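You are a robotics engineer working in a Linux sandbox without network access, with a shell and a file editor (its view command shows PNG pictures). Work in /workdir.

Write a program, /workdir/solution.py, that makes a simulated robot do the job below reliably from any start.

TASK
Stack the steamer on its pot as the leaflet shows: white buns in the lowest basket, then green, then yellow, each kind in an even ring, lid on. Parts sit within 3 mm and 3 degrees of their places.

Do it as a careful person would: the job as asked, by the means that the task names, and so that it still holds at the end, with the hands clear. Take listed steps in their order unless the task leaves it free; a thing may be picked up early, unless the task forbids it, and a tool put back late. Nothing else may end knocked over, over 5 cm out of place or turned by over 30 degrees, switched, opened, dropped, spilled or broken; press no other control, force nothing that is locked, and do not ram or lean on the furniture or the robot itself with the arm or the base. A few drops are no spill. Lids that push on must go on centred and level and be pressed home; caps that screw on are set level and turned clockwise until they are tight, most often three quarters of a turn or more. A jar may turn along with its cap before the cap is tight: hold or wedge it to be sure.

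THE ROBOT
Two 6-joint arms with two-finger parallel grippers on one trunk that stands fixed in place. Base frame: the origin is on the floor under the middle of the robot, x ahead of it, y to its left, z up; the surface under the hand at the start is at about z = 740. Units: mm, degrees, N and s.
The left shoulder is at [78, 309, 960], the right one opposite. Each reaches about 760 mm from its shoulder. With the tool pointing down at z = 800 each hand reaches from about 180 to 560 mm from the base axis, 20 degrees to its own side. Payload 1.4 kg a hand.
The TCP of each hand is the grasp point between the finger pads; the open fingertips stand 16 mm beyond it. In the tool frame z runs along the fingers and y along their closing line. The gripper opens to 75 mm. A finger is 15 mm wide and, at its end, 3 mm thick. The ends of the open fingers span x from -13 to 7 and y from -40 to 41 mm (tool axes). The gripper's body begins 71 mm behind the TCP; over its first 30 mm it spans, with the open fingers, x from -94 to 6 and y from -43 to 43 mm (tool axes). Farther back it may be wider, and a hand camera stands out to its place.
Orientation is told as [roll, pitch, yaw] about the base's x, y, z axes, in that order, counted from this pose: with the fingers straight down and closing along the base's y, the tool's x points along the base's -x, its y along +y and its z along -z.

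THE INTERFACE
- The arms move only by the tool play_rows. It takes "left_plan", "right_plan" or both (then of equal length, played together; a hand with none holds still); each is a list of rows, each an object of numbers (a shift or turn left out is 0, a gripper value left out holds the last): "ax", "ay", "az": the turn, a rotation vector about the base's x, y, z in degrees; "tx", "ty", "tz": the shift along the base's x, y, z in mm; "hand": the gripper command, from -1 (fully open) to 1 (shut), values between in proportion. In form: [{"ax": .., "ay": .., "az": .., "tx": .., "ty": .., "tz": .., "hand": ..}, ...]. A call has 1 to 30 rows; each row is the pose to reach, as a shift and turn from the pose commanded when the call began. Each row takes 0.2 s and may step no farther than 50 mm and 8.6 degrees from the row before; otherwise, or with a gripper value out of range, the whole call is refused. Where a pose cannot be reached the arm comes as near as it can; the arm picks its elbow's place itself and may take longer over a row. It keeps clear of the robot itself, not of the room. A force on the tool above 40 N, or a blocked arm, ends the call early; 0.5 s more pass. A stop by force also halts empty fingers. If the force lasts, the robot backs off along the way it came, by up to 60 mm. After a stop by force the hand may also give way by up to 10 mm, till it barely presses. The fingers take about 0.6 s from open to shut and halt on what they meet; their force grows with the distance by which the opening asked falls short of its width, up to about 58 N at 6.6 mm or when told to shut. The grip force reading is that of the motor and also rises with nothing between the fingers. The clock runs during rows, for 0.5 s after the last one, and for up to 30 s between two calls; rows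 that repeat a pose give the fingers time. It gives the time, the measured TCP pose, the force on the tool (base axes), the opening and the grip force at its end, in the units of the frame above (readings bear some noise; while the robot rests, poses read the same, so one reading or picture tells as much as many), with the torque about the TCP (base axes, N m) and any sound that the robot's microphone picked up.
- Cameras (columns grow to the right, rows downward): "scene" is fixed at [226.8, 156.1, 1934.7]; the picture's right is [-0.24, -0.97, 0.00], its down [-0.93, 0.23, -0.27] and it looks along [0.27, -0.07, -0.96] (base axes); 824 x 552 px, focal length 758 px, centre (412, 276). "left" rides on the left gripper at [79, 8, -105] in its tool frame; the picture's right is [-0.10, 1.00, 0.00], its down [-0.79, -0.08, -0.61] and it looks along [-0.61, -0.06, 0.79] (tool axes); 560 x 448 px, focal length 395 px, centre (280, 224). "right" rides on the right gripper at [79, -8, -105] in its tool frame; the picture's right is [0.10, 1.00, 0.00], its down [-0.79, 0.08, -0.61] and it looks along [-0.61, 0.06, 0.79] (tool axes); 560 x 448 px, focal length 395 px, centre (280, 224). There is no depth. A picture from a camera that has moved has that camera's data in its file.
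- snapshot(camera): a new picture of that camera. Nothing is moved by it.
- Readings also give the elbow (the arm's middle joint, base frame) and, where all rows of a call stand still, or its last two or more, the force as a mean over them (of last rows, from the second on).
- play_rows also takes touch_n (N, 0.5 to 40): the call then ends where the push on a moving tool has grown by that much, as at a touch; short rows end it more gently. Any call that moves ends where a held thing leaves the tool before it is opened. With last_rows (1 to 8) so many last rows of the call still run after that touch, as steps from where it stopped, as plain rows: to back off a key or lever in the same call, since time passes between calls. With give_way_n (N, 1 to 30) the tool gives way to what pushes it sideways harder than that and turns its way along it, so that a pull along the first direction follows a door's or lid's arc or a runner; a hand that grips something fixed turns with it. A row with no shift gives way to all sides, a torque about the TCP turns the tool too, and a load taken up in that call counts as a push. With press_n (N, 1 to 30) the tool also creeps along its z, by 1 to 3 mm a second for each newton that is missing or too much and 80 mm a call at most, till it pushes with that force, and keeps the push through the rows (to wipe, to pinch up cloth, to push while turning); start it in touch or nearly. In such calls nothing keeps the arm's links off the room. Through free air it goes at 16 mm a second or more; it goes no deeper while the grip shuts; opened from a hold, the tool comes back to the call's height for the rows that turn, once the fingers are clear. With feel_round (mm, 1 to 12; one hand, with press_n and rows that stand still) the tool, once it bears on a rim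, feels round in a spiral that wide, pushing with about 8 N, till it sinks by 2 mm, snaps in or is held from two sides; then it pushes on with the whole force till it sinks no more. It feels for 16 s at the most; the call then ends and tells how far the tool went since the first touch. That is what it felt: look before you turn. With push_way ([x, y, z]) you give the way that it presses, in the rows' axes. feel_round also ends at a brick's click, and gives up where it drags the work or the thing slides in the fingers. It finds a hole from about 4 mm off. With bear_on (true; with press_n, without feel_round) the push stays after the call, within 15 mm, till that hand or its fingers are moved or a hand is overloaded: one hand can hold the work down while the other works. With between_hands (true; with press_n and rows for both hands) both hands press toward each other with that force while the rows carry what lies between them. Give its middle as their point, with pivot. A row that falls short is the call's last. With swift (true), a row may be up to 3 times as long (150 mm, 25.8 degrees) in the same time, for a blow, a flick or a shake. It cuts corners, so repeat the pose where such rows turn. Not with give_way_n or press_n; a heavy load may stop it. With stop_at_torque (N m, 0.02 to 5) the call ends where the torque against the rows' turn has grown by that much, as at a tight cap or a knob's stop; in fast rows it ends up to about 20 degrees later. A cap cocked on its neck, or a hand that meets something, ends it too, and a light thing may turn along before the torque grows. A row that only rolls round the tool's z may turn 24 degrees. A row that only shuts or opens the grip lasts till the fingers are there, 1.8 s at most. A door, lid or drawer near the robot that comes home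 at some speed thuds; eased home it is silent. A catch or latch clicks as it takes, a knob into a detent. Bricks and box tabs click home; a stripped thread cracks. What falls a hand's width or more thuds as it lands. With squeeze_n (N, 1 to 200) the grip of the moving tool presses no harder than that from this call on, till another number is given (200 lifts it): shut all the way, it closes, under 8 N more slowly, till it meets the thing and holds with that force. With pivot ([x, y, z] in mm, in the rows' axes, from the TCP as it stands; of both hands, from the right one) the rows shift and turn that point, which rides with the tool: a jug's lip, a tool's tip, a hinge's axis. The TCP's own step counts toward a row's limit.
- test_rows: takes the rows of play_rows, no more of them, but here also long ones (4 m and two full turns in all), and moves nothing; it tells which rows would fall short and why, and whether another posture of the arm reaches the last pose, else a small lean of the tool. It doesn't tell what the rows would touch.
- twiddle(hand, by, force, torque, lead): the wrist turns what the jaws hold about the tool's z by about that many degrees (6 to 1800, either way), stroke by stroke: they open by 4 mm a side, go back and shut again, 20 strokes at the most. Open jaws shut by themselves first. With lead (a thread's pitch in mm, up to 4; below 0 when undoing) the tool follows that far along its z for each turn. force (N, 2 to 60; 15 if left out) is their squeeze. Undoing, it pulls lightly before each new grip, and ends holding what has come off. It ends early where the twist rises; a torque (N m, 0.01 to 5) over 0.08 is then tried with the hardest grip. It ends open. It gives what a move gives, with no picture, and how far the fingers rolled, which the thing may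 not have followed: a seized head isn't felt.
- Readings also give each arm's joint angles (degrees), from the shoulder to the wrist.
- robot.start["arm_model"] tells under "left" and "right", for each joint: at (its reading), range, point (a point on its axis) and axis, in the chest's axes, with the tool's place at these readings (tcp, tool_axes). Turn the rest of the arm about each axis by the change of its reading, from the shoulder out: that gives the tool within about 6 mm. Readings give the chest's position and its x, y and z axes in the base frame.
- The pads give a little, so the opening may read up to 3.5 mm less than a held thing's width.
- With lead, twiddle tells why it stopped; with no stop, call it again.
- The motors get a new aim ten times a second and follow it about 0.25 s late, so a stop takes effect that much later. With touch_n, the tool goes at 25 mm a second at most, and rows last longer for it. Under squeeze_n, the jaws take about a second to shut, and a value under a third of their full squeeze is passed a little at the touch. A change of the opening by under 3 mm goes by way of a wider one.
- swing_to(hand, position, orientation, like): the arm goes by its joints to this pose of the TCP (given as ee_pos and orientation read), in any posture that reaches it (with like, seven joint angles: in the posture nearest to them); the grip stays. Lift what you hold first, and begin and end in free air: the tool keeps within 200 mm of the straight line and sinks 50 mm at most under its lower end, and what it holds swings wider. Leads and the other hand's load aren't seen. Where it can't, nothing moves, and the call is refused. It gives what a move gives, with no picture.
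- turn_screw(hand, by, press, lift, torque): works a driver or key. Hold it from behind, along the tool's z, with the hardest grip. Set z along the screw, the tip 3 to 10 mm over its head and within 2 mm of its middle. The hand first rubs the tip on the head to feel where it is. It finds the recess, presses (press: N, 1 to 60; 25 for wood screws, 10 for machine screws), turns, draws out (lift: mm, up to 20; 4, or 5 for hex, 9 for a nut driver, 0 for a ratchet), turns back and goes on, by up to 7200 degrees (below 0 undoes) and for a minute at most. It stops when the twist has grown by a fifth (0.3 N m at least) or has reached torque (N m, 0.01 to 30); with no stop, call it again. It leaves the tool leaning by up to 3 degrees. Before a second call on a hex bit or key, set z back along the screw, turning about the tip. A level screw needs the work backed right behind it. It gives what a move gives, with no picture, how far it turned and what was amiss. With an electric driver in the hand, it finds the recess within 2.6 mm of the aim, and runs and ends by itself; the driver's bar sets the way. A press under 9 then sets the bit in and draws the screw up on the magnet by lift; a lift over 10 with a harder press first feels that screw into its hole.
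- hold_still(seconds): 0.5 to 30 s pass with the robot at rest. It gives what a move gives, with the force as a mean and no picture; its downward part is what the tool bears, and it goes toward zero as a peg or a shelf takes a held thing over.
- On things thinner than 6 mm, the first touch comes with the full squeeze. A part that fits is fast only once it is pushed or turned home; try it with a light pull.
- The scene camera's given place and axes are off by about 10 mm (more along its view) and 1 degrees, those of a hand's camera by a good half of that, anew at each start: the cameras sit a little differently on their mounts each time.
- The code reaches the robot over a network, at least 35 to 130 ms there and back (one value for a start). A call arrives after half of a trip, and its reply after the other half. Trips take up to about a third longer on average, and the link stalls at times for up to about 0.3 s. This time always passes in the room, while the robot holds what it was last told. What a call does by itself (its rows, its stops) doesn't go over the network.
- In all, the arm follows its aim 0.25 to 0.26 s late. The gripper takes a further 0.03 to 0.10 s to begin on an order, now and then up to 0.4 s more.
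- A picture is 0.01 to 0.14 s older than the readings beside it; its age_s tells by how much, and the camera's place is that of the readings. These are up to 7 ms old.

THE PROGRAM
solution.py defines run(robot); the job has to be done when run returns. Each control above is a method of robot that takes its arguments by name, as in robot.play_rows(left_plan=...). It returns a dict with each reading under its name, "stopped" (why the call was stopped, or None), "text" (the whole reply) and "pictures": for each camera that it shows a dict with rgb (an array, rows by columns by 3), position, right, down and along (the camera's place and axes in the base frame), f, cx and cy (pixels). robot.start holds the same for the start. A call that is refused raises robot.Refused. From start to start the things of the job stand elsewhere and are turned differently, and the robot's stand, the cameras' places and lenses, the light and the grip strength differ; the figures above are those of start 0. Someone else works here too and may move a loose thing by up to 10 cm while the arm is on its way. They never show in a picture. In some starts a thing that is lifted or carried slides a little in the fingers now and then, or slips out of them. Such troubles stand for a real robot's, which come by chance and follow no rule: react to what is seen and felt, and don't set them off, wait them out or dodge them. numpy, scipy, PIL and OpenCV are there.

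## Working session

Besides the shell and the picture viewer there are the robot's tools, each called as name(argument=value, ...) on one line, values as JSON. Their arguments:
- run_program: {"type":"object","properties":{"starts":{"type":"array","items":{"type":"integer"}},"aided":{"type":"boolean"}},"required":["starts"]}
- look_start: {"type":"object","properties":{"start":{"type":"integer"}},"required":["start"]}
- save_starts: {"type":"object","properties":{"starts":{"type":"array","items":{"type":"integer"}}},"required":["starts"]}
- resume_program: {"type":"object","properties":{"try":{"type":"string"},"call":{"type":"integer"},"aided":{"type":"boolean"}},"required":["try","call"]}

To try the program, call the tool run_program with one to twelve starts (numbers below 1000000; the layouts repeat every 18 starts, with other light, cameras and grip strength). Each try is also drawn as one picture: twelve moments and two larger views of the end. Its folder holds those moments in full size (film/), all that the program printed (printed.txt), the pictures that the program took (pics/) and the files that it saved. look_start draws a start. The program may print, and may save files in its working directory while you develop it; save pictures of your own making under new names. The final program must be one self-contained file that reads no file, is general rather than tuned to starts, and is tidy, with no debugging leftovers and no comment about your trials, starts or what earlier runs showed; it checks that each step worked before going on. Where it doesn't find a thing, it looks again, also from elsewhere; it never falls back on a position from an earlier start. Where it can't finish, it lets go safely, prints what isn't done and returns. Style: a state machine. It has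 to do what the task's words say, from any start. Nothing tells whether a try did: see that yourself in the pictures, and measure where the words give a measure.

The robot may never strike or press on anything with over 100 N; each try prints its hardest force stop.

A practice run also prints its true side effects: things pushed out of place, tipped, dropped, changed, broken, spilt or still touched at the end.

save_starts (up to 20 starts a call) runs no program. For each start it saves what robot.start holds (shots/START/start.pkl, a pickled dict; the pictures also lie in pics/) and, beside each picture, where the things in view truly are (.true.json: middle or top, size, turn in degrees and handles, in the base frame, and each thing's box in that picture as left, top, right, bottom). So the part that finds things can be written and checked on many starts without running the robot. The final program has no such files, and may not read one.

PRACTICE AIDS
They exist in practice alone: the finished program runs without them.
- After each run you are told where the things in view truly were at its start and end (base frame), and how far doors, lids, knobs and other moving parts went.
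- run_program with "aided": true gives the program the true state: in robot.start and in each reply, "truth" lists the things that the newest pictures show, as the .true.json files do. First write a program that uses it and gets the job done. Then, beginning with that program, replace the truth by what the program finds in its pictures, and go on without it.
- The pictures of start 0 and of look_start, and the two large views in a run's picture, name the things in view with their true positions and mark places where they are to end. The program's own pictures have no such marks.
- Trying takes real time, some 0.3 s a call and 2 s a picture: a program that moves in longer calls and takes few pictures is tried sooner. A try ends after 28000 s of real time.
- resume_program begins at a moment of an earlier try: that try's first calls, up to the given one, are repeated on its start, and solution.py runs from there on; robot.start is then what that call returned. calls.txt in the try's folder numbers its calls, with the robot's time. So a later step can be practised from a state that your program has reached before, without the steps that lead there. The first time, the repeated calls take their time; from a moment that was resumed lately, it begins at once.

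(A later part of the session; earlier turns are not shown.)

```bash
cd /workdir; cat dev/src/e_hand.py dev/src/f_world.py
```

```text
# ---------------------------------------------------------------- the hands

class Trouble(Exception):
    """A step did not go as planned."""


def finger_points(width):
    """Points on the outside of both fingers, in the tool's frame."""
    z = np.array([16, 11, 5, -2, -9, -15, -21, -27, -33, -39, -46, -58.0])
    near = np.interp(-z, [-16, 11, 46, 58], [2.6, 7.5, 21.5, 24])
    far = np.interp(-z, [-16, 29, 35, 45], [-8, -45, -55, -81])
    rows = [np.c_[6 + share * (far - 6), width / 2 + near + share * (1.2 - 0.45 * near), z]
            for share in (0, 0.33, 0.66, 1)]
    half = np.vstack(rows + [np.c_[far, np.full(len(z), width / 2), z][:8]])
    return np.vstack([half, half * [1, -1, 1]])


def rim_points(radius, height, count=24):
    return radius * heading(np.arange(count) * 360.0 / count) + height * UP


def silhouette(kind):
    """Points whose hull is a part, about its middle."""
    if kind in OUTLINES:
        return np.vstack([rim_points(radius, height - BUN_MIDDLE, 12) for radius, height in OUTLINES[kind][::2]])
    points = np.vstack([rim_points(BASKET_RIM[1], height) for height in (0, FOOT - MIDDLES[kind])]
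                       + [rim_points(BASKET_RIM[0], -MIDDLES[kind])])
    return np.vstack([points, rim_points(24, LID_HEIGHT - LID_EDGE, 8)]) if kind == "lid" else points


class Hold:
    """A part in a hand: its middle and its axes in the tool's frame."""

    def __init__(self, kind, middle, axes, width):
        self.kind, self.middle, self.axes, self.width = kind, middle, axes, width
        self.cov = axes @ np.diag([2.0, 2.0, 0.7]) ** 2 @ axes.T

    def points(self):
        return self.middle + silhouette(self.kind) @ self.axes.T

    def measure(self, view):
        """Updates the hold from a view posed in the tool's frame; returns whether the part showed."""
        return self._measure_bun(view) if self.kind in OUTLINES else self._measure_round(view)

    def _measure_bun(self, view):
        fit = fit_bun(view, self.kind, self.middle, self.axes[:, 2], 4.0)
        dbg('  hold', self.kind, self.middle.round(1), 'fit', fit.origin.round(1), round(fit.support, 2), round(fit.seen, 2))  #DBG
        if fit.support < 0.5 or fit.seen < 0.25:
            return False
        sight, change = fit.origin - view.position, fit.origin - self.middle
        noise = (np.linalg.inv(fit.information[:3, :3] + 1e-3 * np.eye(3)) + np.outer(sight, sight) * 0.01 ** 2
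                 + 0.04 * np.eye(3))
        if change @ np.linalg.solve(self.cov + noise, change) > 12:
            self.cov = self.cov + np.diag([25.0, 1.0, 25.0])
        gain = self.cov @ np.linalg.inv(self.cov + noise)
        self.middle, self.cov = self.middle + gain @ change, self.cov - gain @ self.cov + 0.1 * np.eye(3)
        return True

    def _measure_round(self, view):
        fit = fit_held(view, self.kind, self.middle, self.axes[:, 2])
        dbg('  hold', self.kind, self.middle.round(1), 'fit', fit.origin.round(1), 'tilt', np.degrees(fit.axis - self.axes[:, 2]).round(1), round(fit.support, 2), round(fit.seen, 2))  #DBG
        if fit.support < 0.55:
            return False
        level = tilt_to(fit.axis)
        yaw, before = YAW_FINDERS[self.kind](view, fit), bearing(self.axes[:, 0] @ level)
        dbg('  hold yaw', None if yaw is None else round(wrap(yaw - before, 180), 1))  #DBG
        self.middle = fit.origin
        self.axes = level @ about(2, before + (0 if yaw is None else wrap(yaw - before, 180)))
        return True


class Hand:
    """One arm with its gripper and its camera."""

    def __init__(self, robot, name, belief):
        start = robot.start
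        self.robot, self.name, self.hold, self.greys = robot, name, None, []
        self.kinematics = Kinematics(start["arm_model"][name], np.array(start["chest position"]))
        self._note(start)
        self.commanded = self.read
        self.model = ArmModel(self.kinematics, belief, self.angles)
        view = View(start["pictures"][name])
        self.given_mount = (view.position - self.read[0]) @ self.read[1], self.read[1].T @ view.axes
        self.mount, self.mount_support = self.given_mount, 0.0
        self.calibrate(start["pictures"][name])

    def _note(self, reply):
        orientation = Rotation.from_euler("xyz", reply[self.name + "_orientation"], degrees=True)
        self.read = np.array(reply[self.name + "_ee_pos"]), orientation.as_matrix() @ TOOL_DOWN
        self.width = reply[self.name + "_gripper_width"]

    @property
    def angles(self):
        return self.kinematics.angles(*self.read)[0]

    @property
    def pose(self):
        return self.model.tool(self.angles)

    def calibrate(self, picture):
        """Learns the table's grey and, from the fingers, how the camera sits."""
        view = View(picture)
        self.greys.append(view.grey)
        if self.mount_support < 0.9:
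            view.position, view.axes = self.given_mount
            position, axes, support = fit_mount(view, self.width)
            if support > max(self.mount_support, 0.5):
                self.mount, self.mount_support = (position, axes), support

    def view(self, calibrating=False):
        """A new picture, with the hand masked out."""
        picture = self.robot.snapshot(camera=self.name)["pictures"][self.name]
        if calibrating:
            self.calibrate(picture)
        view = View(picture, np.median(self.greys, axis=0))
        axes = view.axes @ self.given_mount[1].T
        self.read = view.position - axes @ self.given_mount[0], axes
        self.model.arrive(self.angles)
        view.position, view.axes = self.mount
        view.hide(*hand_hulls(self.width))
        self.aim(view)
        return view

    def camera(self, angles, errors=None):
        position, axes = self.model.tool(angles, errors)
        return position + axes @ self.mount[0], axes @ self.mount[1]

    def aim(self, view):
        view.position, view.axes = self.camera(self.angles)

    def take_hold(self, thing):
        """Notes how a thing lies in the fingers that have just shut on it."""
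        position, axes = self.pose
        middle = (thing.middle - position) @ axes
        middle[1] = np.sign(middle[1]) * (BASKET_RIM[1] - 3.2) if thing.kind == "basket" else 0.0
        self.hold = Hold(thing.kind, middle, axes.T @ tilt_to(thing.axis) @ about(2, thing.yaw), self.width)

    def holds(self):
        return self.width > (20 if self.hold.kind in OUTLINES else 1.5)

    def see_hold(self, view):
        """Measures the held part in a view and masks it out; returns whether it showed."""
        view.position, view.axes = self.mount
        shown = self.hold.measure(view)
        view.hide(self.hold.points())
        self.aim(view)
        return shown

    def body(self, angles, width, hold=None):
        """Balls that cover the hand, the forearm and a held part at these readings."""
        camera = self.mount[0] - 8 * self.mount[1][:, 2]
        balls = [(x, y, -86, 16) for x in (-9, -44, -79) for y in (-34, 0, 34)]
        balls += [(-44, 0, -125, 40), (-44, 0, -166, 48), (*camera, 13), (*camera - [28, 0, 0], 8)]
        points = np.vstack([finger_points(width)] + ([hold.points()] if hold else []))
        balls = np.vstack([np.pad(points, ((0, 0), (0, 1))), balls])
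        links, axes = self.model.links(angles)
        forearm = links[..., 2:3, :] + np.array([[0], [0.3], [0.6]]) * (links[..., 1:2, :] - links[..., 2:3, :])
        points = links[..., 4:, :] + balls[:, :3] @ np.swapaxes(axes, -1, -2)
        return np.concatenate([points, forearm], -2), np.r_[balls[:, 3], 50, 45, 45]

    def play(self, positions, axes, **options):
        """Plays poses as the arm reads them; returns False where the call was cut short."""
        for first in range(0, len(positions), 30):
            part = slice(first, first + 30)
            shifts = np.c_[positions[part] - self.commanded[0], rotvec_of(axes[part] @ self.commanded[1].T)]
            rows = [dict(zip(("tx", "ty", "tz", "ax", "ay", "az"), row)) for row in shifts.tolist()]
            reply = self.robot.play_rows(**{self.name + "_plan": rows}, **options)
            self._note(reply)
            self.commanded = positions[part][-1], axes[part][-1]
            if reply["stopped"] or "out of reach" in reply["text"] or self.lag() > 25:
                dbg('CUT', self.name, reply["stopped"], reply["text"][:300], self.lag())  #DBG
                self.commanded = self.read
                return False
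        return True

    def lag(self):
        return np.linalg.norm(self.commanded[0] - self.read[0])

    def follow(self, path):
        """Moves along a list of joint readings, gently at both ends."""
        points, axes = self.kinematics.chain(path)
        turns = np.linalg.norm(rotvec_of(axes[1:] @ np.swapaxes(axes[:-1], 1, 2)), axis=1)
        steps = np.maximum(np.linalg.norm(np.diff(points[:, -1], axis=0), axis=1) / 36, turns / 7.5)
        length = np.r_[0, np.cumsum(steps + 1e-6)]
        speeds = np.ones(int(length[-1]) + 3)
        speeds[[0, 1, -2, -1]] *= 0.4, 0.8, 0.7, 0.3
        marks = np.r_[np.cumsum(speeds) / speeds.sum(), 1] * length[-1]
        points, axes = self.kinematics.chain(np.stack([np.interp(marks, length, joint) for joint in path.T], -1))
        return self.play(points[:, -1], axes)

    def slide(self, position, axes, step=15.0, gain=1.0):
        """Moves the tool straight by what separates it from a true pose."""
        points, goal = self.kinematics.chain(self.model.solve(position, axes)[0])
        shift, twist = gain * (points[-1] - self.read[0]), gain * rotvec_of(goal @ self.read[1].T)
        count = int(max(np.linalg.norm(shift) / step, np.linalg.norm(twist) / 4)) + 1
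        shares = np.arange(1, count + 1)[:, None] / count
        played = self.play(self.commanded[0] + shares * shift, turn(shares * twist) @ self.commanded[1])
        dbg('  slide', np.round(shift, 1), np.round(twist, 1), 'err', np.round(self.pose[0] - position, 1), 'lag', np.round(self.commanded[0] - self.read[0], 1))  #DBG
        return played

    def settle(self, position, axes, across=0.6, up=1.0, tries=6, point=np.zeros(3)):
        """Corrects the arm's friction till a point of the tool is in place; returns what is left."""
        for attempt in range(tries):
            self.slide(position, axes, gain=0.75 if attempt else 1.0)
            now = self.pose
            error = now[0] + now[1] @ point - position - axes @ point
            if (np.hypot(*error[:2]) < across and abs(error[2]) < up) or self.lag() > 12:
                break
        return error

    def grip(self, width, **options):
        row = {"hand": float(np.clip(1 - width / 37.5, -1, 1))}
        self._note(self.robot.play_rows(**{self.name + "_plan": [row]}, **options))


# ---------------------------------------------------------------- the things on the table

class Thing:
    """A part whose middle (for the round parts, that of the top edge) and heading the belief tracks."""

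    def __init__(self, belief, kind, middle):
        self.belief, self.kind, self.axis, self.failed_grips = belief, kind, UP, []
        self.indices = belief.add(np.r_[middle, 0], [100, 100, 30, 500])

    @property
    def middle(self):
        return self.belief.mean[self.indices[:3]]

    @property
    def yaw(self):
        return self.belief.mean[self.indices[3]]

    @property
    def yaw_spread(self):
        return np.sqrt(self.belief.cov[self.indices[3], self.indices[3]])

    def apart(self, point):
        return np.linalg.norm((self.middle - point)[..., :2], axis=-1)

    def suppose(self, middle, yaw):
        """Takes in where a hand has just left it."""
        self.belief.correct(self.indices, lambda values: values - np.r_[middle, yaw], np.diag([4, 4, 3, 6.0]) ** 2)

    def stands_at(self, z, spread):
        """Takes in the height of the surface under it; returns whether that agrees with the pictures."""
        return self.belief.correct(self.indices[2:3], lambda values: values - z - MIDDLES[self.kind],
                                   np.eye(1) * spread ** 2, 12) < 12


class Sighting:
    """A fit in its camera's own frame, so that it stays true while the belief changes."""

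    def __init__(self, hand, view, kind, fit, yaw=None):
        self.hand, self.angles, self.kind = hand, hand.angles, kind
        self.place, self.axis = (fit.origin - view.position) @ view.axes, fit.axis @ view.axes
        self.heading = None if yaw is None else heading(yaw) @ view.axes
        size = 3 if kind in OUTLINES else 6
        frame = np.kron(np.eye(size // 3), view.axes)
        known = fit.information[:size, :size] + np.diag([1e-3, 1e-3, 1e-3, 1, 1, 1][:size])
        self.noise = frame.T @ np.linalg.inv(known) @ frame + np.diag(([0.04] * 3 + [3e-6] * 3)[:size])
        self.noise[:3, :3] += np.outer(self.place, self.place) * (0.008 if kind in OUTLINES else 0.002) ** 2

    @property
    def middle(self):
        position, axes = self.hand.camera(self.angles)
        return position + axes @ self.place

    @property
    def upward(self):
        return self.hand.camera(self.angles)[1] @ self.axis

    def correct(self, thing, gate=25.0):
        """Corrects the belief by this sighting of a thing, unless the two disagree."""
        level = len(self.noise) == 6 and thing.axis[2] == 1
        size = 6 if level else 3

        def misfit(values):
            position, axes = self.hand.camera(self.angles, values[:, :-4])
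            shift = np.einsum("ni,nij->nj", values[:, -4:-1] - position, axes) - self.place
            return np.c_[shift, np.cross(self.axis, axes[:, 2])] if level else shift

        def misturn(values):
            way = self.hand.camera(self.angles, values[:, :-4])[1] @ self.heading
            turned = np.degrees(np.arctan2(way[:, 1], way[:, 0])) - values[:, -1]
            return (wrap(turned[0], 180) + wrap(turned - turned[0], 180))[:, None]

        indices = np.r_[self.hand.model.indices, thing.indices]
        surprise = thing.belief.correct(indices, misfit, self.noise[:size, :size], gate)
        if surprise > gate:
            dbg('   surprise', thing.kind, np.round(thing.middle, 1), np.round(self.middle - thing.middle, 1), round(surprise), np.round(self.upward, 3))  #DBG
            return False
        if self.heading is not None and thing.belief.correct(indices, misturn, np.eye(1) * 0.3 ** 2, 20) > 20:
            dbg('   turned', thing.kind, thing.yaw, misturn(thing.belief.mean[indices][None]))  #DBG
            thing.belief.loosen(thing.indices[3:], 20.0)
            thing.belief.correct(indices, misturn, np.eye(1) * 0.3 ** 2)
        return True


def outside(beyond, above):
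    """Distance from a solid, given how far beside it and how far above it a point is."""
    return np.hypot(np.maximum(beyond, 0), np.maximum(above, 0)) + np.minimum(np.maximum(beyond, above), 0)


class World:
    """What is known of the table: trays, loose things, and the top part of the stack."""

    CELL = 4.0
    CELLS = np.stack(np.broadcast_arrays(np.arange(100, 900, CELL)[None], np.arange(-720, 860, CELL)[:, None],
                                         TABLE_Z + TRAY_HEIGHT / 2), -1)

    def __init__(self):
        self.belief = Belief()
        self.things, self.trays = [], []
        self.top, self.layers = None, 0
        self.table = np.zeros(self.CELLS.shape[:2])

    def of_kind(self, kind):
        return [thing for thing in self.things if thing.kind == kind and thing is not self.top]

    def places(self, kind):
        return [thing.middle for thing in self.of_kind(kind)]

    def add(self, kind, middle):
        self.things.append(Thing(self.belief, kind, middle))
        return self.things[-1]

    def in_stack(self, point):
        return self.top is not None and self.top.apart(point) < BASKET_RIM[0]

    def shortfall(self, kind):
        """How many parts of a kind that are not covered yet have no known place."""
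        counts = {bun: count for bun, count, _ in LAYERS[max(self.layers - 1, 0):]}
        counts.update(pot=self.top is None, basket=len(LAYERS) - self.layers, lid=self.layers <= len(LAYERS))
        return max(counts.get(kind, 0), 0) - len(self.of_kind(kind))

    def missing(self):
        return [kind for kind in MIDDLES if self.shortfall(kind) > 0]

    def pile_on(self, thing):
        """Makes a part the top of the stack and forgets what it covers."""
        self.things = [other for other in self.things if other is thing or not self.in_stack(other.middle)]
        self.top, self.layers = thing, self.layers + 1

    # -- surfaces

    def map_surfaces(self, views):
        """Finds the trays and the bare table in several views."""
        tray, table, weight = np.zeros((3,) + self.table.shape)
        for view in views:
            light, red, yellow = np.moveaxis(view.sample(view.colours, view.project(self.CELLS)), -1, 0)
            sure = view.sees(self.CELLS) * (np.linalg.norm(self.CELLS - view.position, axis=-1) / 400) ** -4
            tray += sure * ((red < -0.09) & (abs(yellow) < 0.2))
            table += sure * ((abs(red) < 0.07) & (abs(yellow) < 0.12) & (light > -0.7))
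            weight += sure
        self.table = table / (weight + 0.02)
        votes = ((tray - table) / (weight + 0.02)).astype(np.float32)
        side, pivot = int(TRAY_SIDE / self.CELL), (votes.shape[1] / 2, votes.shape[0] / 2)
        self.trays = []
        while len(self.trays) < 2:
            options = []
            for yaw in np.arange(-45, 45, 1.0):
                back = cv2.getRotationMatrix2D(pivot, -yaw, 1.0)
                back[:, 2] -= back[:, :2] @ [100, 0]
                turned = cv2.warpAffine(votes, back, (votes.shape[1] + 200, votes.shape[0]),
                                        flags=cv2.INTER_LINEAR | cv2.WARP_INVERSE_MAP)
                _, best, _, at = cv2.minMaxLoc(cv2.blur(turned, (side, side)))
                options.append((best, yaw, back @ np.r_[at, 1]))
            best, yaw, at = max(options, key=lambda option: option[0])
            if best < 0.08:
                break
            self.trays.append((self.CELLS[0, 0] + np.r_[at * self.CELL, 0], about(2, yaw)))
            votes[self.beyond_tray(self.CELLS, self.trays[-1]) < 15] = -1

    @staticmethod
    def beyond_tray(points, tray):
        return abs((points - tray[0]) @ tray[1][:, :2]).max(-1) - TRAY_SIDE / 2

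    def surface(self, point):
        """The height of what a thing stands on at a place, and how sure that is."""
        if self.in_stack(point):
            return self.top.middle[2] - BASKET_DEPTH, 0.6
        beyond = min((self.beyond_tray(point, tray) for tray in self.trays), default=0.0)
        if abs(beyond) < 8:
            return TABLE_Z + TRAY_FLOOR / 2, 2.5
        return TABLE_Z + TRAY_FLOOR * (beyond < 0), 0.5

    def bare(self, point, radius):
        """Whether a part of some radius can stand at a place on the table or on a tray."""
        beyond = min((self.beyond_tray(point, tray) for tray in self.trays), default=np.inf)
        near = np.linalg.norm((self.CELLS - point)[..., :2], axis=-1) < radius + 23
        return beyond < -radius - 22 or (beyond > radius + 15 and self.table[near].mean() > 0.7)

    def solids(self, without):
        """Upright rings and discs as (centre, inner radius, outer radius, top, rounding)."""
        for thing in self.things:
            middle = thing.middle
            if thing is without:
                continue
            if thing.kind == "yellow" or (thing.kind in OUTLINES and thing.axis[2] < 1):
                yield middle, -99, 11, middle[2] + 11, 5
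            elif thing.kind in OUTLINES:
                yield middle, -99, 0, middle[2] - 2.5, 16.8
            elif thing.kind == "basket":
                yield middle, *BASKET_RIM, middle[2], 0
            elif thing.kind == "lid":
                yield middle, -99, BASKET_RIM[1], middle[2] + 4, 0
                yield middle, -99, 24, middle[2] + LID_HEIGHT - LID_EDGE, 0
            if thing.kind == "pot" or thing is self.top:
                yield middle, *POT_RIM, TABLE_Z + POT_HEIGHT, 0
                for side in (-12, 12, 168, 192):
                    yield middle + 92 * heading(thing.yaw + side), -99, 18, TABLE_Z + POT_HEIGHT - POT_HANDLE_DROP, 5

    def clearance(self, points, radii, without=None):
        """The least distance of each set of balls from the things; flat surfaces count as twice as far."""
        trunk = outside(points[..., 0] - TRUNK_FRONT, abs(points[..., 1]) - TRUNK_SIDE) - radii
        gaps = np.minimum(trunk, 2 * (points[..., 2] - TABLE_Z - radii))
        low, high = (bound(points.reshape(-1, 3), axis=0) for bound in (np.min, np.max))
        for tray in self.trays:
            beyond = self.beyond_tray(points, tray)
            floor = 2 * (outside(beyond, points[..., 2] - TABLE_Z - TRAY_FLOOR) - radii)
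            rim = outside(abs(beyond + 4) - 5, points[..., 2] - TABLE_Z - TRAY_HEIGHT) - radii
            gaps = np.minimum(gaps, np.minimum(floor, rim))
        for centre, inner, outer, top, rounding in self.solids(without):
            if np.all(abs(np.clip(centre, low, high) - centre)[:2] < outer + 60) and low[2] < top + 80:
                radius = np.hypot(points[..., 0] - centre[0], points[..., 1] - centre[1])
                beyond = np.maximum(inner - radius, radius - outer)
                gaps = np.minimum(gaps, outside(beyond, points[..., 2] - top) - rounding - radii)
        return gaps.min(-1)

    # -- seeing

    def see(self, hand, view, wide=False):
        """Updates the belief from a view; returns the things that it shows."""
        sightings = []
        for thing in self.things:
            if thing.kind in RIMS and view.sees(thing.middle + rim_points(BASKET_RIM[1], 0)).mean() > 0.3:
                sightings += self._sight_known(hand, view, thing)
        if wide:
            sightings += self._sight_others(hand, view, sightings)
        seen = self._take_in(view, sightings)
        hand.aim(view)

        def in_the_open(point):
            return (140 < point[0] < 850 and np.linalg.norm(point - view.position) < 650
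                    and all(thing.apart(point) > 70 for thing in self.things if thing.kind in RIMS))

        seen += self._take_in(view, [Sighting(hand, view, kind, fit) for kind in OUTLINES for fit in find_buns(
            view, kind, TABLE_Z + TRAY_FLOOR / 2, in_the_open, self.places(kind))])
        hand.aim(view)
        return seen

    def see_inside(self, hand, view, kind):
        """Updates the buns of a kind in the top basket; returns those that the view shows."""
        view.keep(self.top.middle + rim_points(BASKET_RIM[0] + 1, 0, 48))
        fits = find_buns(view, kind, self.top.middle[2] - BASKET_DEPTH, self.in_stack, self.places(kind), 0.1, 0.4)
        return self._take_in(view, [Sighting(hand, view, kind, fit) for fit in fits])

    @staticmethod
    def _rim(view, kind, middle, axis, least_seen):
        fit = fit_rim(view, RIMS[kind], middle, axis, 14.0)
        if fit.seen < least_seen or fit.support < 0.74:
            return None
        rim = circle(view, fit, np.mean(RIMS[kind]))[0]
        yellow = np.median(view.sample(view.colours, view.project(rim))[view.sees(rim), 2])
        return fit if (yellow < 0.11) == (kind == "pot") else None

    def _sight_known(self, hand, view, thing):
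        fit = self._rim(view, thing.kind, thing.middle, thing.axis, 0.28)
        if fit is None or abs(fit.origin[2] - thing.middle[2]) > 20:
            return []
        return [Sighting(hand, view, thing.kind, fit, YAW_FINDERS[thing.kind](view, fit))]

    def _sight_others(self, hand, view, known):
        """Searches the whole view for the stack's top, for baskets and for the lid."""
        top = (self.top.kind, self.top.middle[2]) if self.top else ("pot", TABLE_Z + POT_HEIGHT)
        found = []
        for kind, z in [top] + [(kind, TABLE_Z + TRAY_FLOOR / 2 + MIDDLES[kind]) for kind in ("basket", "lid")]:
            for spot in rim_spots(view, RIMS[kind], z, view.on_plane(np.array([280, 150.0]), z), 280, 5):
                if any(np.linalg.norm((spot - other.middle)[:2]) < 100 for other in known + found):
                    continue
                fit = self._rim(view, kind, spot, UP, 0.5)
                if fit and abs(fit.origin[2] - z) < 35 and (kind == "lid") == (weave_yaw(view, fit) is not None):
                    found.append(Sighting(hand, view, kind, fit, YAW_FINDERS[kind](view, fit)))
        return found

    def _take_in(self, view, sightings):
        """Matches sightings with known things, the nearest first; the others are moved or new things."""
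        seen, doubtful = [], []

        def nearest(sighting):
            middle = sighting.middle
            return min(((np.linalg.norm((thing.middle - middle) * [1, 1, 2]), index)
                        for index, thing in enumerate(self.things)
                        if thing.kind == sighting.kind and thing not in seen), default=(np.inf, 0))

        while sightings:
            sighting = min(sightings, key=nearest)
            sightings.remove(sighting)
            distance, index = nearest(sighting)
            if distance < 60 and sighting.correct(self.things[index]):
                seen.append(self.things[index])
            else:
                doubtful.append(sighting)
        for sighting in doubtful:
            distance, index = nearest(sighting)
            thing = self.things[index] if distance < 110 else None
            known = thing and (thing.kind in RIMS or distance < 24
                               or (self.shortfall(thing.kind) <= 0 and view.sees(thing.middle[None]).all()
                                   and self.in_stack(thing.middle) == self.in_stack(sighting.middle)))
            if known:
                dbg('   moved', thing.kind, thing.middle.round(1), sighting.middle.round(1))  #DBG
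                if thing is self.top and distance > 4:
                    self.things = [other for other in self.things if other is thing or not self.in_stack(other.middle)]
                self.belief.loosen(thing.indices, [30, 30, 0 if thing is self.top else 5, distance])
            else:
                thing = self.add(sighting.kind, sighting.middle)
            if self._place(thing, sighting) or known:
                seen.append(thing)
            else:
                self.things.remove(thing)
        return seen

    def _place(self, thing, sighting):
        """Sets a new or moved thing by a sighting; returns whether such a thing can be there."""
        tilted = sighting.upward[2] < np.cos(np.radians(1.5)) and self.trays and thing.kind in ("basket", "lid")
        thing.axis = sighting.upward if tilted and thing is not self.top else UP
        if not sighting.correct(thing):
            return False
        if thing.kind == "pot":
            return thing.stands_at(TABLE_Z, 0.3)
        if thing.axis[2] < 1 or (thing.kind in RIMS and self.in_stack(thing.middle)):
            return True
        return thing.stands_at(*self.surface(thing.middle))
```

```bash
cd /workdir; cat dev/src/g_plan.py dev/src/z_dev.py dev/build.py dev/lib.py
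```

```text
# ---------------------------------------------------------------- planning

YAWS = np.arange(0, 360, 6.0)[:, None]
OPEN_TO_TAKE = {"white": 50.0, "green": 50.0, "yellow": 48.0, "basket": 22.0, "lid": 30.0}
OPEN_TO_LEAVE = {"white": 40.0, "green": 40.0, "yellow": 40.0, "basket": 22.0, "lid": 30.0}
SQUEEZE = {"white": 10, "green": 10, "yellow": 10, "basket": 40, "lid": 40}


def grips(kind, yaw):
    """Ways to hold an upright part, by tool heading and variant: TCP from its middle, tool axes, awkwardness."""
    if kind == "lid":
        lean, roll = (grid.ravel() for grid in np.meshgrid(np.arange(-15, 31, 5.0), np.arange(-40, 41, 5.0)))
        axes = tool_axes(yaw + np.array([[90.0], [-90.0]]), lean, roll)
        return (LID_BAR - LID_EDGE) * UP - axes @ [-2.5, 0, 7], axes, 0.03 * abs(lean) + 0.03 * abs(roll)
    if kind == "basket":
        lean, side = (grid.ravel() for grid in np.meshgrid(np.arange(10, 36, 5.0), [1, -1]))
        axes = tool_axes(YAWS, lean)
        depth = 22.0
        pad_middle = depth * (np.tan(np.radians(39.5 - lean)) - np.tan(np.radians(lean))) / 2
        offsets = (np.mean(BASKET_RIM) * side[:, None] * axes[..., 1] - depth * UP - axes @ [-1, 0, 16]
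                   - pad_middle[:, None] * heading(YAWS))
        return offsets, axes, 0.06 * abs(lean - 20)
    rolls = [0.0] if kind == "yellow" else [0.0, -7, 7]
    lean, roll = (grid.ravel() for grid in np.meshgrid(np.r_[-10:46:5, 48:59:2.5], rolls))
    axes = tool_axes(YAWS, lean, roll)
    offsets = (WAISTS[kind] - BUN_MIDDLE) * UP - axes @ [0, 0, 10.5]
    lowest = (axes[..., 2, :] @ finger_points(OPEN_TO_TAKE[kind]).T).min(-1) + offsets[..., 2] + BUN_MIDDLE
    offsets[..., 2] += np.maximum(2.8 - lowest, 0)
    return offsets, axes, 0.02 * abs(lean - 10) + 0.15 * abs(roll)


def rate(world, hand, positions, axes, width, rise, without):
    """Merit and clearance of tool poses that are reached from straight above."""
    angles, ease = hand.model.solve(positions, axes)
    ease = np.minimum(ease, hand.model.solve(positions + rise * UP, axes)[1])
    clear = np.full(ease.shape, -99.0)
    reached = ease > 1
    if reached.any():
        clear[reached] = world.clearance(*hand.body(angles[reached], width), without)
    merit = -6 * np.exp(-clear / 2.5) - 3 * np.exp(-np.maximum(ease, 0) / 8) - 0.004 * abs(angles[..., 5])
    return merit, clear


def rise_at(world, kind, point):
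    """How far above its place a part is brought before it is lowered."""
    if kind not in OUTLINES:
        return 26.0
    return BASKET_DEPTH + 10 if world.in_stack(point) else 40.0


def opening_at(world, kind, point):
    return OPEN_TO_LEAVE[kind] + 2 if kind in OUTLINES and world.in_stack(point) else OPEN_TO_TAKE[kind]


def plan_grip(world, hand, thing, middle, goal, goal_yaw, least):
    """The best grip on a thing at middle from which it can be set down at goal: (TCP from middle, axes) or None."""
    kind = thing.kind
    offsets, axes, awkward = grips(kind, thing.yaw)
    tilt = tilt_to(thing.axis)
    taking, clear = rate(world, hand, middle + offsets @ tilt.T, tilt @ axes, opening_at(world, kind, middle),
                         rise_at(world, kind, middle), thing)
    taking[clear < least] = -np.inf
    for failed in thing.failed_grips:
        taking -= 5 * (np.einsum("...ij,ij", tilt @ axes, failed) > 2.7)
    if np.isinf(taking).all():
        return None
    leaving = []
    for spin in [0] if goal_yaw is None else goal_yaw - thing.yaw + np.array([0, 180]):
        spun = about(2, spin)
        merit, clear = rate(world, hand, goal + offsets @ spun.T + UP, spun @ axes, OPEN_TO_LEAVE[kind],
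                            rise_at(world, kind, goal), thing)
        leaving.append(np.where(clear < least, -np.inf, merit))
    total = taking + (leaving[0].max(0) if goal_yaw is None else np.maximum(*leaving)) - awkward
    best = np.unravel_index(np.argmax(total), total.shape)
    return None if np.isinf(total[best]) else (tilt @ offsets[best], tilt @ axes[best])


def plan_set_down(world, hand, goal, goal_yaw):
    """The best heading at which to set the held part down at goal, or None."""
    hold = hand.hold
    yaws = np.arange(0, 360, 3.0) if goal_yaw is None else goal_yaw + np.array([0, 180.0])
    axes = about(2, yaws) @ hold.axes.T
    merit, clear = rate(world, hand, goal + UP - axes @ hold.middle, axes, OPEN_TO_LEAVE[hold.kind],
                        rise_at(world, hold.kind, goal), None)
    merit -= 0.002 * np.linalg.norm(rotvec_of(axes @ hand.pose[1].T), axis=1)
    best = np.argmax(merit)
    dbg('  set-down yaw', yaws[best], 'clear', clear[best].round(1), 'tool', tool_text(axes[best]))  #DBG
    return yaws[best] if clear[best] > -2 else None


def viewpoint(world, hand, point, distance, slant=0.0):
    """Readings at which a point shows clear of the fingers, from about that distance and slant, or None."""
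    yaw, lean, roll, away = (grid.ravel() for grid in np.meshgrid(
        np.arange(0, 360, 10.0), np.arange(-15, 41, 7.0), [0, -12, 12.0], distance * np.array([0.9, 1, 1.15])))
    axes = tool_axes(yaw, lean, roll)
    aside = -0.3 * np.sign(hand.hold.middle[1]) if hand.hold and hand.hold.kind == "basket" else 0.0
    sight = axes @ hand.mount[1] @ unit(np.array([aside, -0.29, 1]))
    angles, ease = hand.model.solve(point - away[:, None] * sight - axes @ hand.mount[0], axes)
    merit = (-abs(np.degrees(np.arccos(-sight[:, 2])) - slant) / 10 - 4 * abs(away / distance - 1)
             - abs(angles - hand.angles).sum(1) / 150)
    order = np.flatnonzero(ease > 5)[np.argsort(-merit[ease > 5])][:300]
    if len(order):
        order = order[world.clearance(*hand.body(angles[order], 75.0, hand.hold)) > 20]
    return angles[order[0]] if len(order) else None


def peep(world, hand, view, position, axes):
    """Readings near a tool pose from which half of the stack's rim shows past the held part, or None."""
    shifts = np.array([far * heading(way) + up * UP for far in np.arange(0, 121, 15.0)
                       for way in np.arange(0, 360, 30.0) for up in (0, 30, 60)])
    rim = world.top.middle + rim_points(BASKET_RIM[1], 0)
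    now = hand.pose
    shown = view.sees(now[0] + (rim - position - shifts[:, None]) @ axes @ now[1].T).mean(1)
    angles, ease = hand.model.solve(position + shifts, np.broadcast_to(axes, (len(shifts), 3, 3)))
    merit = np.where((ease > 0.5) & (shown > 0.35), np.minimum(shown, 0.55) - np.linalg.norm(shifts, axis=1) / 400, -9)
    dbg('  peep', shifts[np.argmax(merit)].round(), shown[np.argmax(merit)])  #DBG
    return angles[np.argmax(merit)] if merit.max() > -9 else None


def column(hand, angles, top, pull):
    """Readings that raise the tool to a height; it draws in where the reach ends and leans where a joint does."""
    position, axes = hand.model.tool(angles)
    heights = np.linspace(position[2], top, int((top - position[2]) / 25) + 2)[1:]
    inward = unit((hand.kinematics.base - position) * [1, 1, 0])
    stops = position * [1, 1, 0] + heights[:, None, None] * UP + np.arange(0, 300, 8.0)[:, None] * inward
    options = hand.model.solve(stops, axes)[0]
    first = np.argmax(options[..., 2] > ELBOW_RANGE[0], axis=1)
    raised = [*options[np.arange(len(heights)), first], options[-1, first[-1]:][:pull // 8 + 1][-1]]
    return [angles, *np.clip(raised, *hand.kinematics.limits.T)]


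def route(world, hand, goal):
    """A path of readings up, across and down that keeps clear of the things."""
    start = hand.angles
    lowest = max(hand.model.tool(angles)[0][2] for angles in (start, goal))
    best, best_score = None, -np.inf
    for rise, pull in [(rise, pull) for rise in (0, 25, 55, 90, 130, 180, 240) for pull in (0, 100)]:
        up, down = (column(hand, angles, lowest + rise, pull) for angles in (start, goal))
        stops = np.array(up + down[::-1])
        path = np.vstack([np.linspace(a, b, int(abs(b - a).max() / 1.5) + 2)[:-1]
                          for a, b in zip(stops, stops[1:])] + [goal])
        clear = world.clearance(*hand.body(path, hand.width, hand.hold))
        gone = np.r_[0, np.cumsum(np.linalg.norm(np.diff(hand.model.tool(path)[0], axis=0), axis=1))]
        wanted = np.minimum(22, np.minimum(clear[0] + 0.25 * gone, clear[-1] + 0.25 * (gone[-1] - gone)) - 2)
        score = (clear - wanted).min()
        if score > best_score:
            best, best_score = path, score
        if score >= 0:
            break
    if best_score < 0: dbg('  route score', best_score)  #DBG
    return best if best_score > -14 else None


# ---- development only
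import pickle as _pickle, time as _time
_LOG = open('debug.txt', 'w'); _CALLS = [0, 0.0, None]; _N = [0]
_NM = {'white': 'pork bun', 'green': 'spinach bun', 'yellow': 'open dumpling', 'pot': 'steamer pot', 'basket': 'bamboo basket', 'lid': 'bamboo lid'}
def dbg(*a):
    print('[%d %.0f %.0f]' % (_CALLS[0], _CALLS[1], _time.process_time()), *a, file=_LOG, flush=True)
def tool_text(axes):
    z, y, x = Rotation.from_matrix(axes @ TOOL_DOWN).as_euler('ZYX', degrees=True)
    return '(%.0f %.0f %.0f)' % (z, -y, x)
class _Robot:
    def __init__(s, r): s.r = r; s.start = r.start; s.Refused = r.Refused; s.f = open('calls.pkl', 'wb'); _pickle.dump(('start', {}, _plain(r.start)), s.f)
    def __getattr__(s, n):
        def call(**k):
            o = getattr(s.r, n)(**k); _CALLS[0] += 1; _CALLS[1] = o.get('t', _CALLS[1]); _CALLS[2] = o.get('truth', _CALLS[2])
            if 't' in o: _CALLS[3:] = [o]
            _pickle.dump((n, k, _plain(o)), s.f); s.f.flush(); return o
        return call
def _plain(o):
    o = dict(o)
    if 'pictures' in o: o['pictures'] = {c: {k: v for k, v in p.items() if k != 'rgb'} for c, p in o['pictures'].items()}
    return o
def dbg_robot(r): return _Robot(r)
_VIEWS = open('views.pkl', 'wb')
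def dbg_view(job, view):
    h = job.hand; _N[0] += 1
    _pickle.dump(dict(call=_CALLS[0], hand=h.name, f=view.f, position=view.position, axes=view.axes, grey=view.grey, width=h.width, angles=h.angles, pose=h.pose, mount=h.mount,
        hold=h.hold and dict(h.hold.__dict__), things=[(t.kind, t.middle, t.yaw, t.axis, t is job.world.top) for t in job.world.things], truth=_CALLS[2]), _VIEWS); _VIEWS.flush()
    job._before = h.pose
def dbg_seen(job, view, seen):
    p, R = job.hand.pose
    dbg(' look', job.hand.name, p.round(0), tool_text(R), 'jump', (p - job._before[0]).round(1), rotvec_of(R @ job._before[1].T).round(1), ''.join(t.kind[0] for t in seen))
    if _CALLS[2]:
        E = []
        for t in seen:
            c = [np.r_[x['centre'][:2], x['foot_top_z'][0] + MIDDLES[t.kind], x['yaw']] for x in _CALLS[2] if x['name'] == _NM[t.kind]]
            if c:
                c = min(c, key=lambda c: np.linalg.norm(c[:3] - t.middle))
                if np.linalg.norm(c[:3] - t.middle) < 40 and job.world.in_stack(t.middle): E.append((t.kind[0], c.tolist(), (t.middle - c[:3]).round(1).tolist()) + ((round(float(wrap(t.yaw - c[3] - 90, 180)), 1),) if t.kind not in OUTLINES else ()))
        if E: dbg('   truth', *E)
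def dbg_pose(job, tag, *more):
    h = job.hand; p, R = h.pose; o = _CALLS[3]
    dbg('  ' + tag, p.round(1), tool_text(R), 'w', h.width, o[h.name + '_gripper_force'], 'F', o[h.name + '_wrist_force'], 'lag', (h.commanded[0] - h.read[0]).round(1), *more, *([('held', (p + R @ h.hold.middle).round(1).tolist())] if h.hold else []))
def dbg_world(job):
    for t in job.world.things: dbg('  thing', t.kind, t.middle.round(1), round(t.yaw, 1))
    dbg('  trays', [(c.round(0).tolist(), round(bearing(m[:, 0]))) for c, m in job.world.trays])
    for h in job.hands.values(): dbg('  errors', h.name, job.world.belief.mean[h.model.indices].round(1).tolist(), h.mount[0].round(1), h.mount_support)
    _pickle.dump(dict(mean=job.world.belief.mean, cov=job.world.belief.cov, things=[(t.kind, t.indices) for t in job.world.things], trays=job.world.trays, table=job.world.table, mounts={n: h.mount for n, h in job.hands.items()}), open('world.pkl', 'wb'))
def dbg_hook(job): pass
def dbg_after(job): pass
import sys,glob,os
os.chdir('/workdir')
final='final' in sys.argv
src=''.join(open(f).read() for f in sorted(glob.glob('dev/src/[a-y]_*.py')))
if final: src=''.join(l for l in src.splitlines(True) if '#DBG' not in l)
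else:
    src+=open('dev/src/z_dev.py').read()
    for a in sys.argv[1:]: src+='\n'+open(a).read()
open('solution.py','w').write(src);compile(src,'solution.py','exec');print(len(src.splitlines()),'lines')
import sys,glob,json,pickle,numpy as np,os
from PIL import Image
def load(upto='y'):
    src=''.join(open(f).read() for f in sorted(glob.glob('/workdir/dev/src/[a-%s]_*.py'%upto)))
    src=''.join(l for l in src.splitlines(True) if '#DBG' not in l)
    g={}; exec(compile(src,'sol','exec'),g); return g
def pic(path):
    j=json.load(open(path[:-4]+'.json')); j['rgb']=np.array(Image.open(path).convert('RGB')); return j
def unpickle(p):
    out=[];f=open(p,'rb')
    while True:
        try: out.append(pickle.load(f))
        except EOFError: return out
def sub(name,a,b,n=1):
    p='/workdir/dev/src/'+name; s=open(p).read(); assert s.count(a)>=1,(name,a); assert n==0 or s.count(a)==1,('many',name,a); open(p,'w').write(s.replace(a,b))
```

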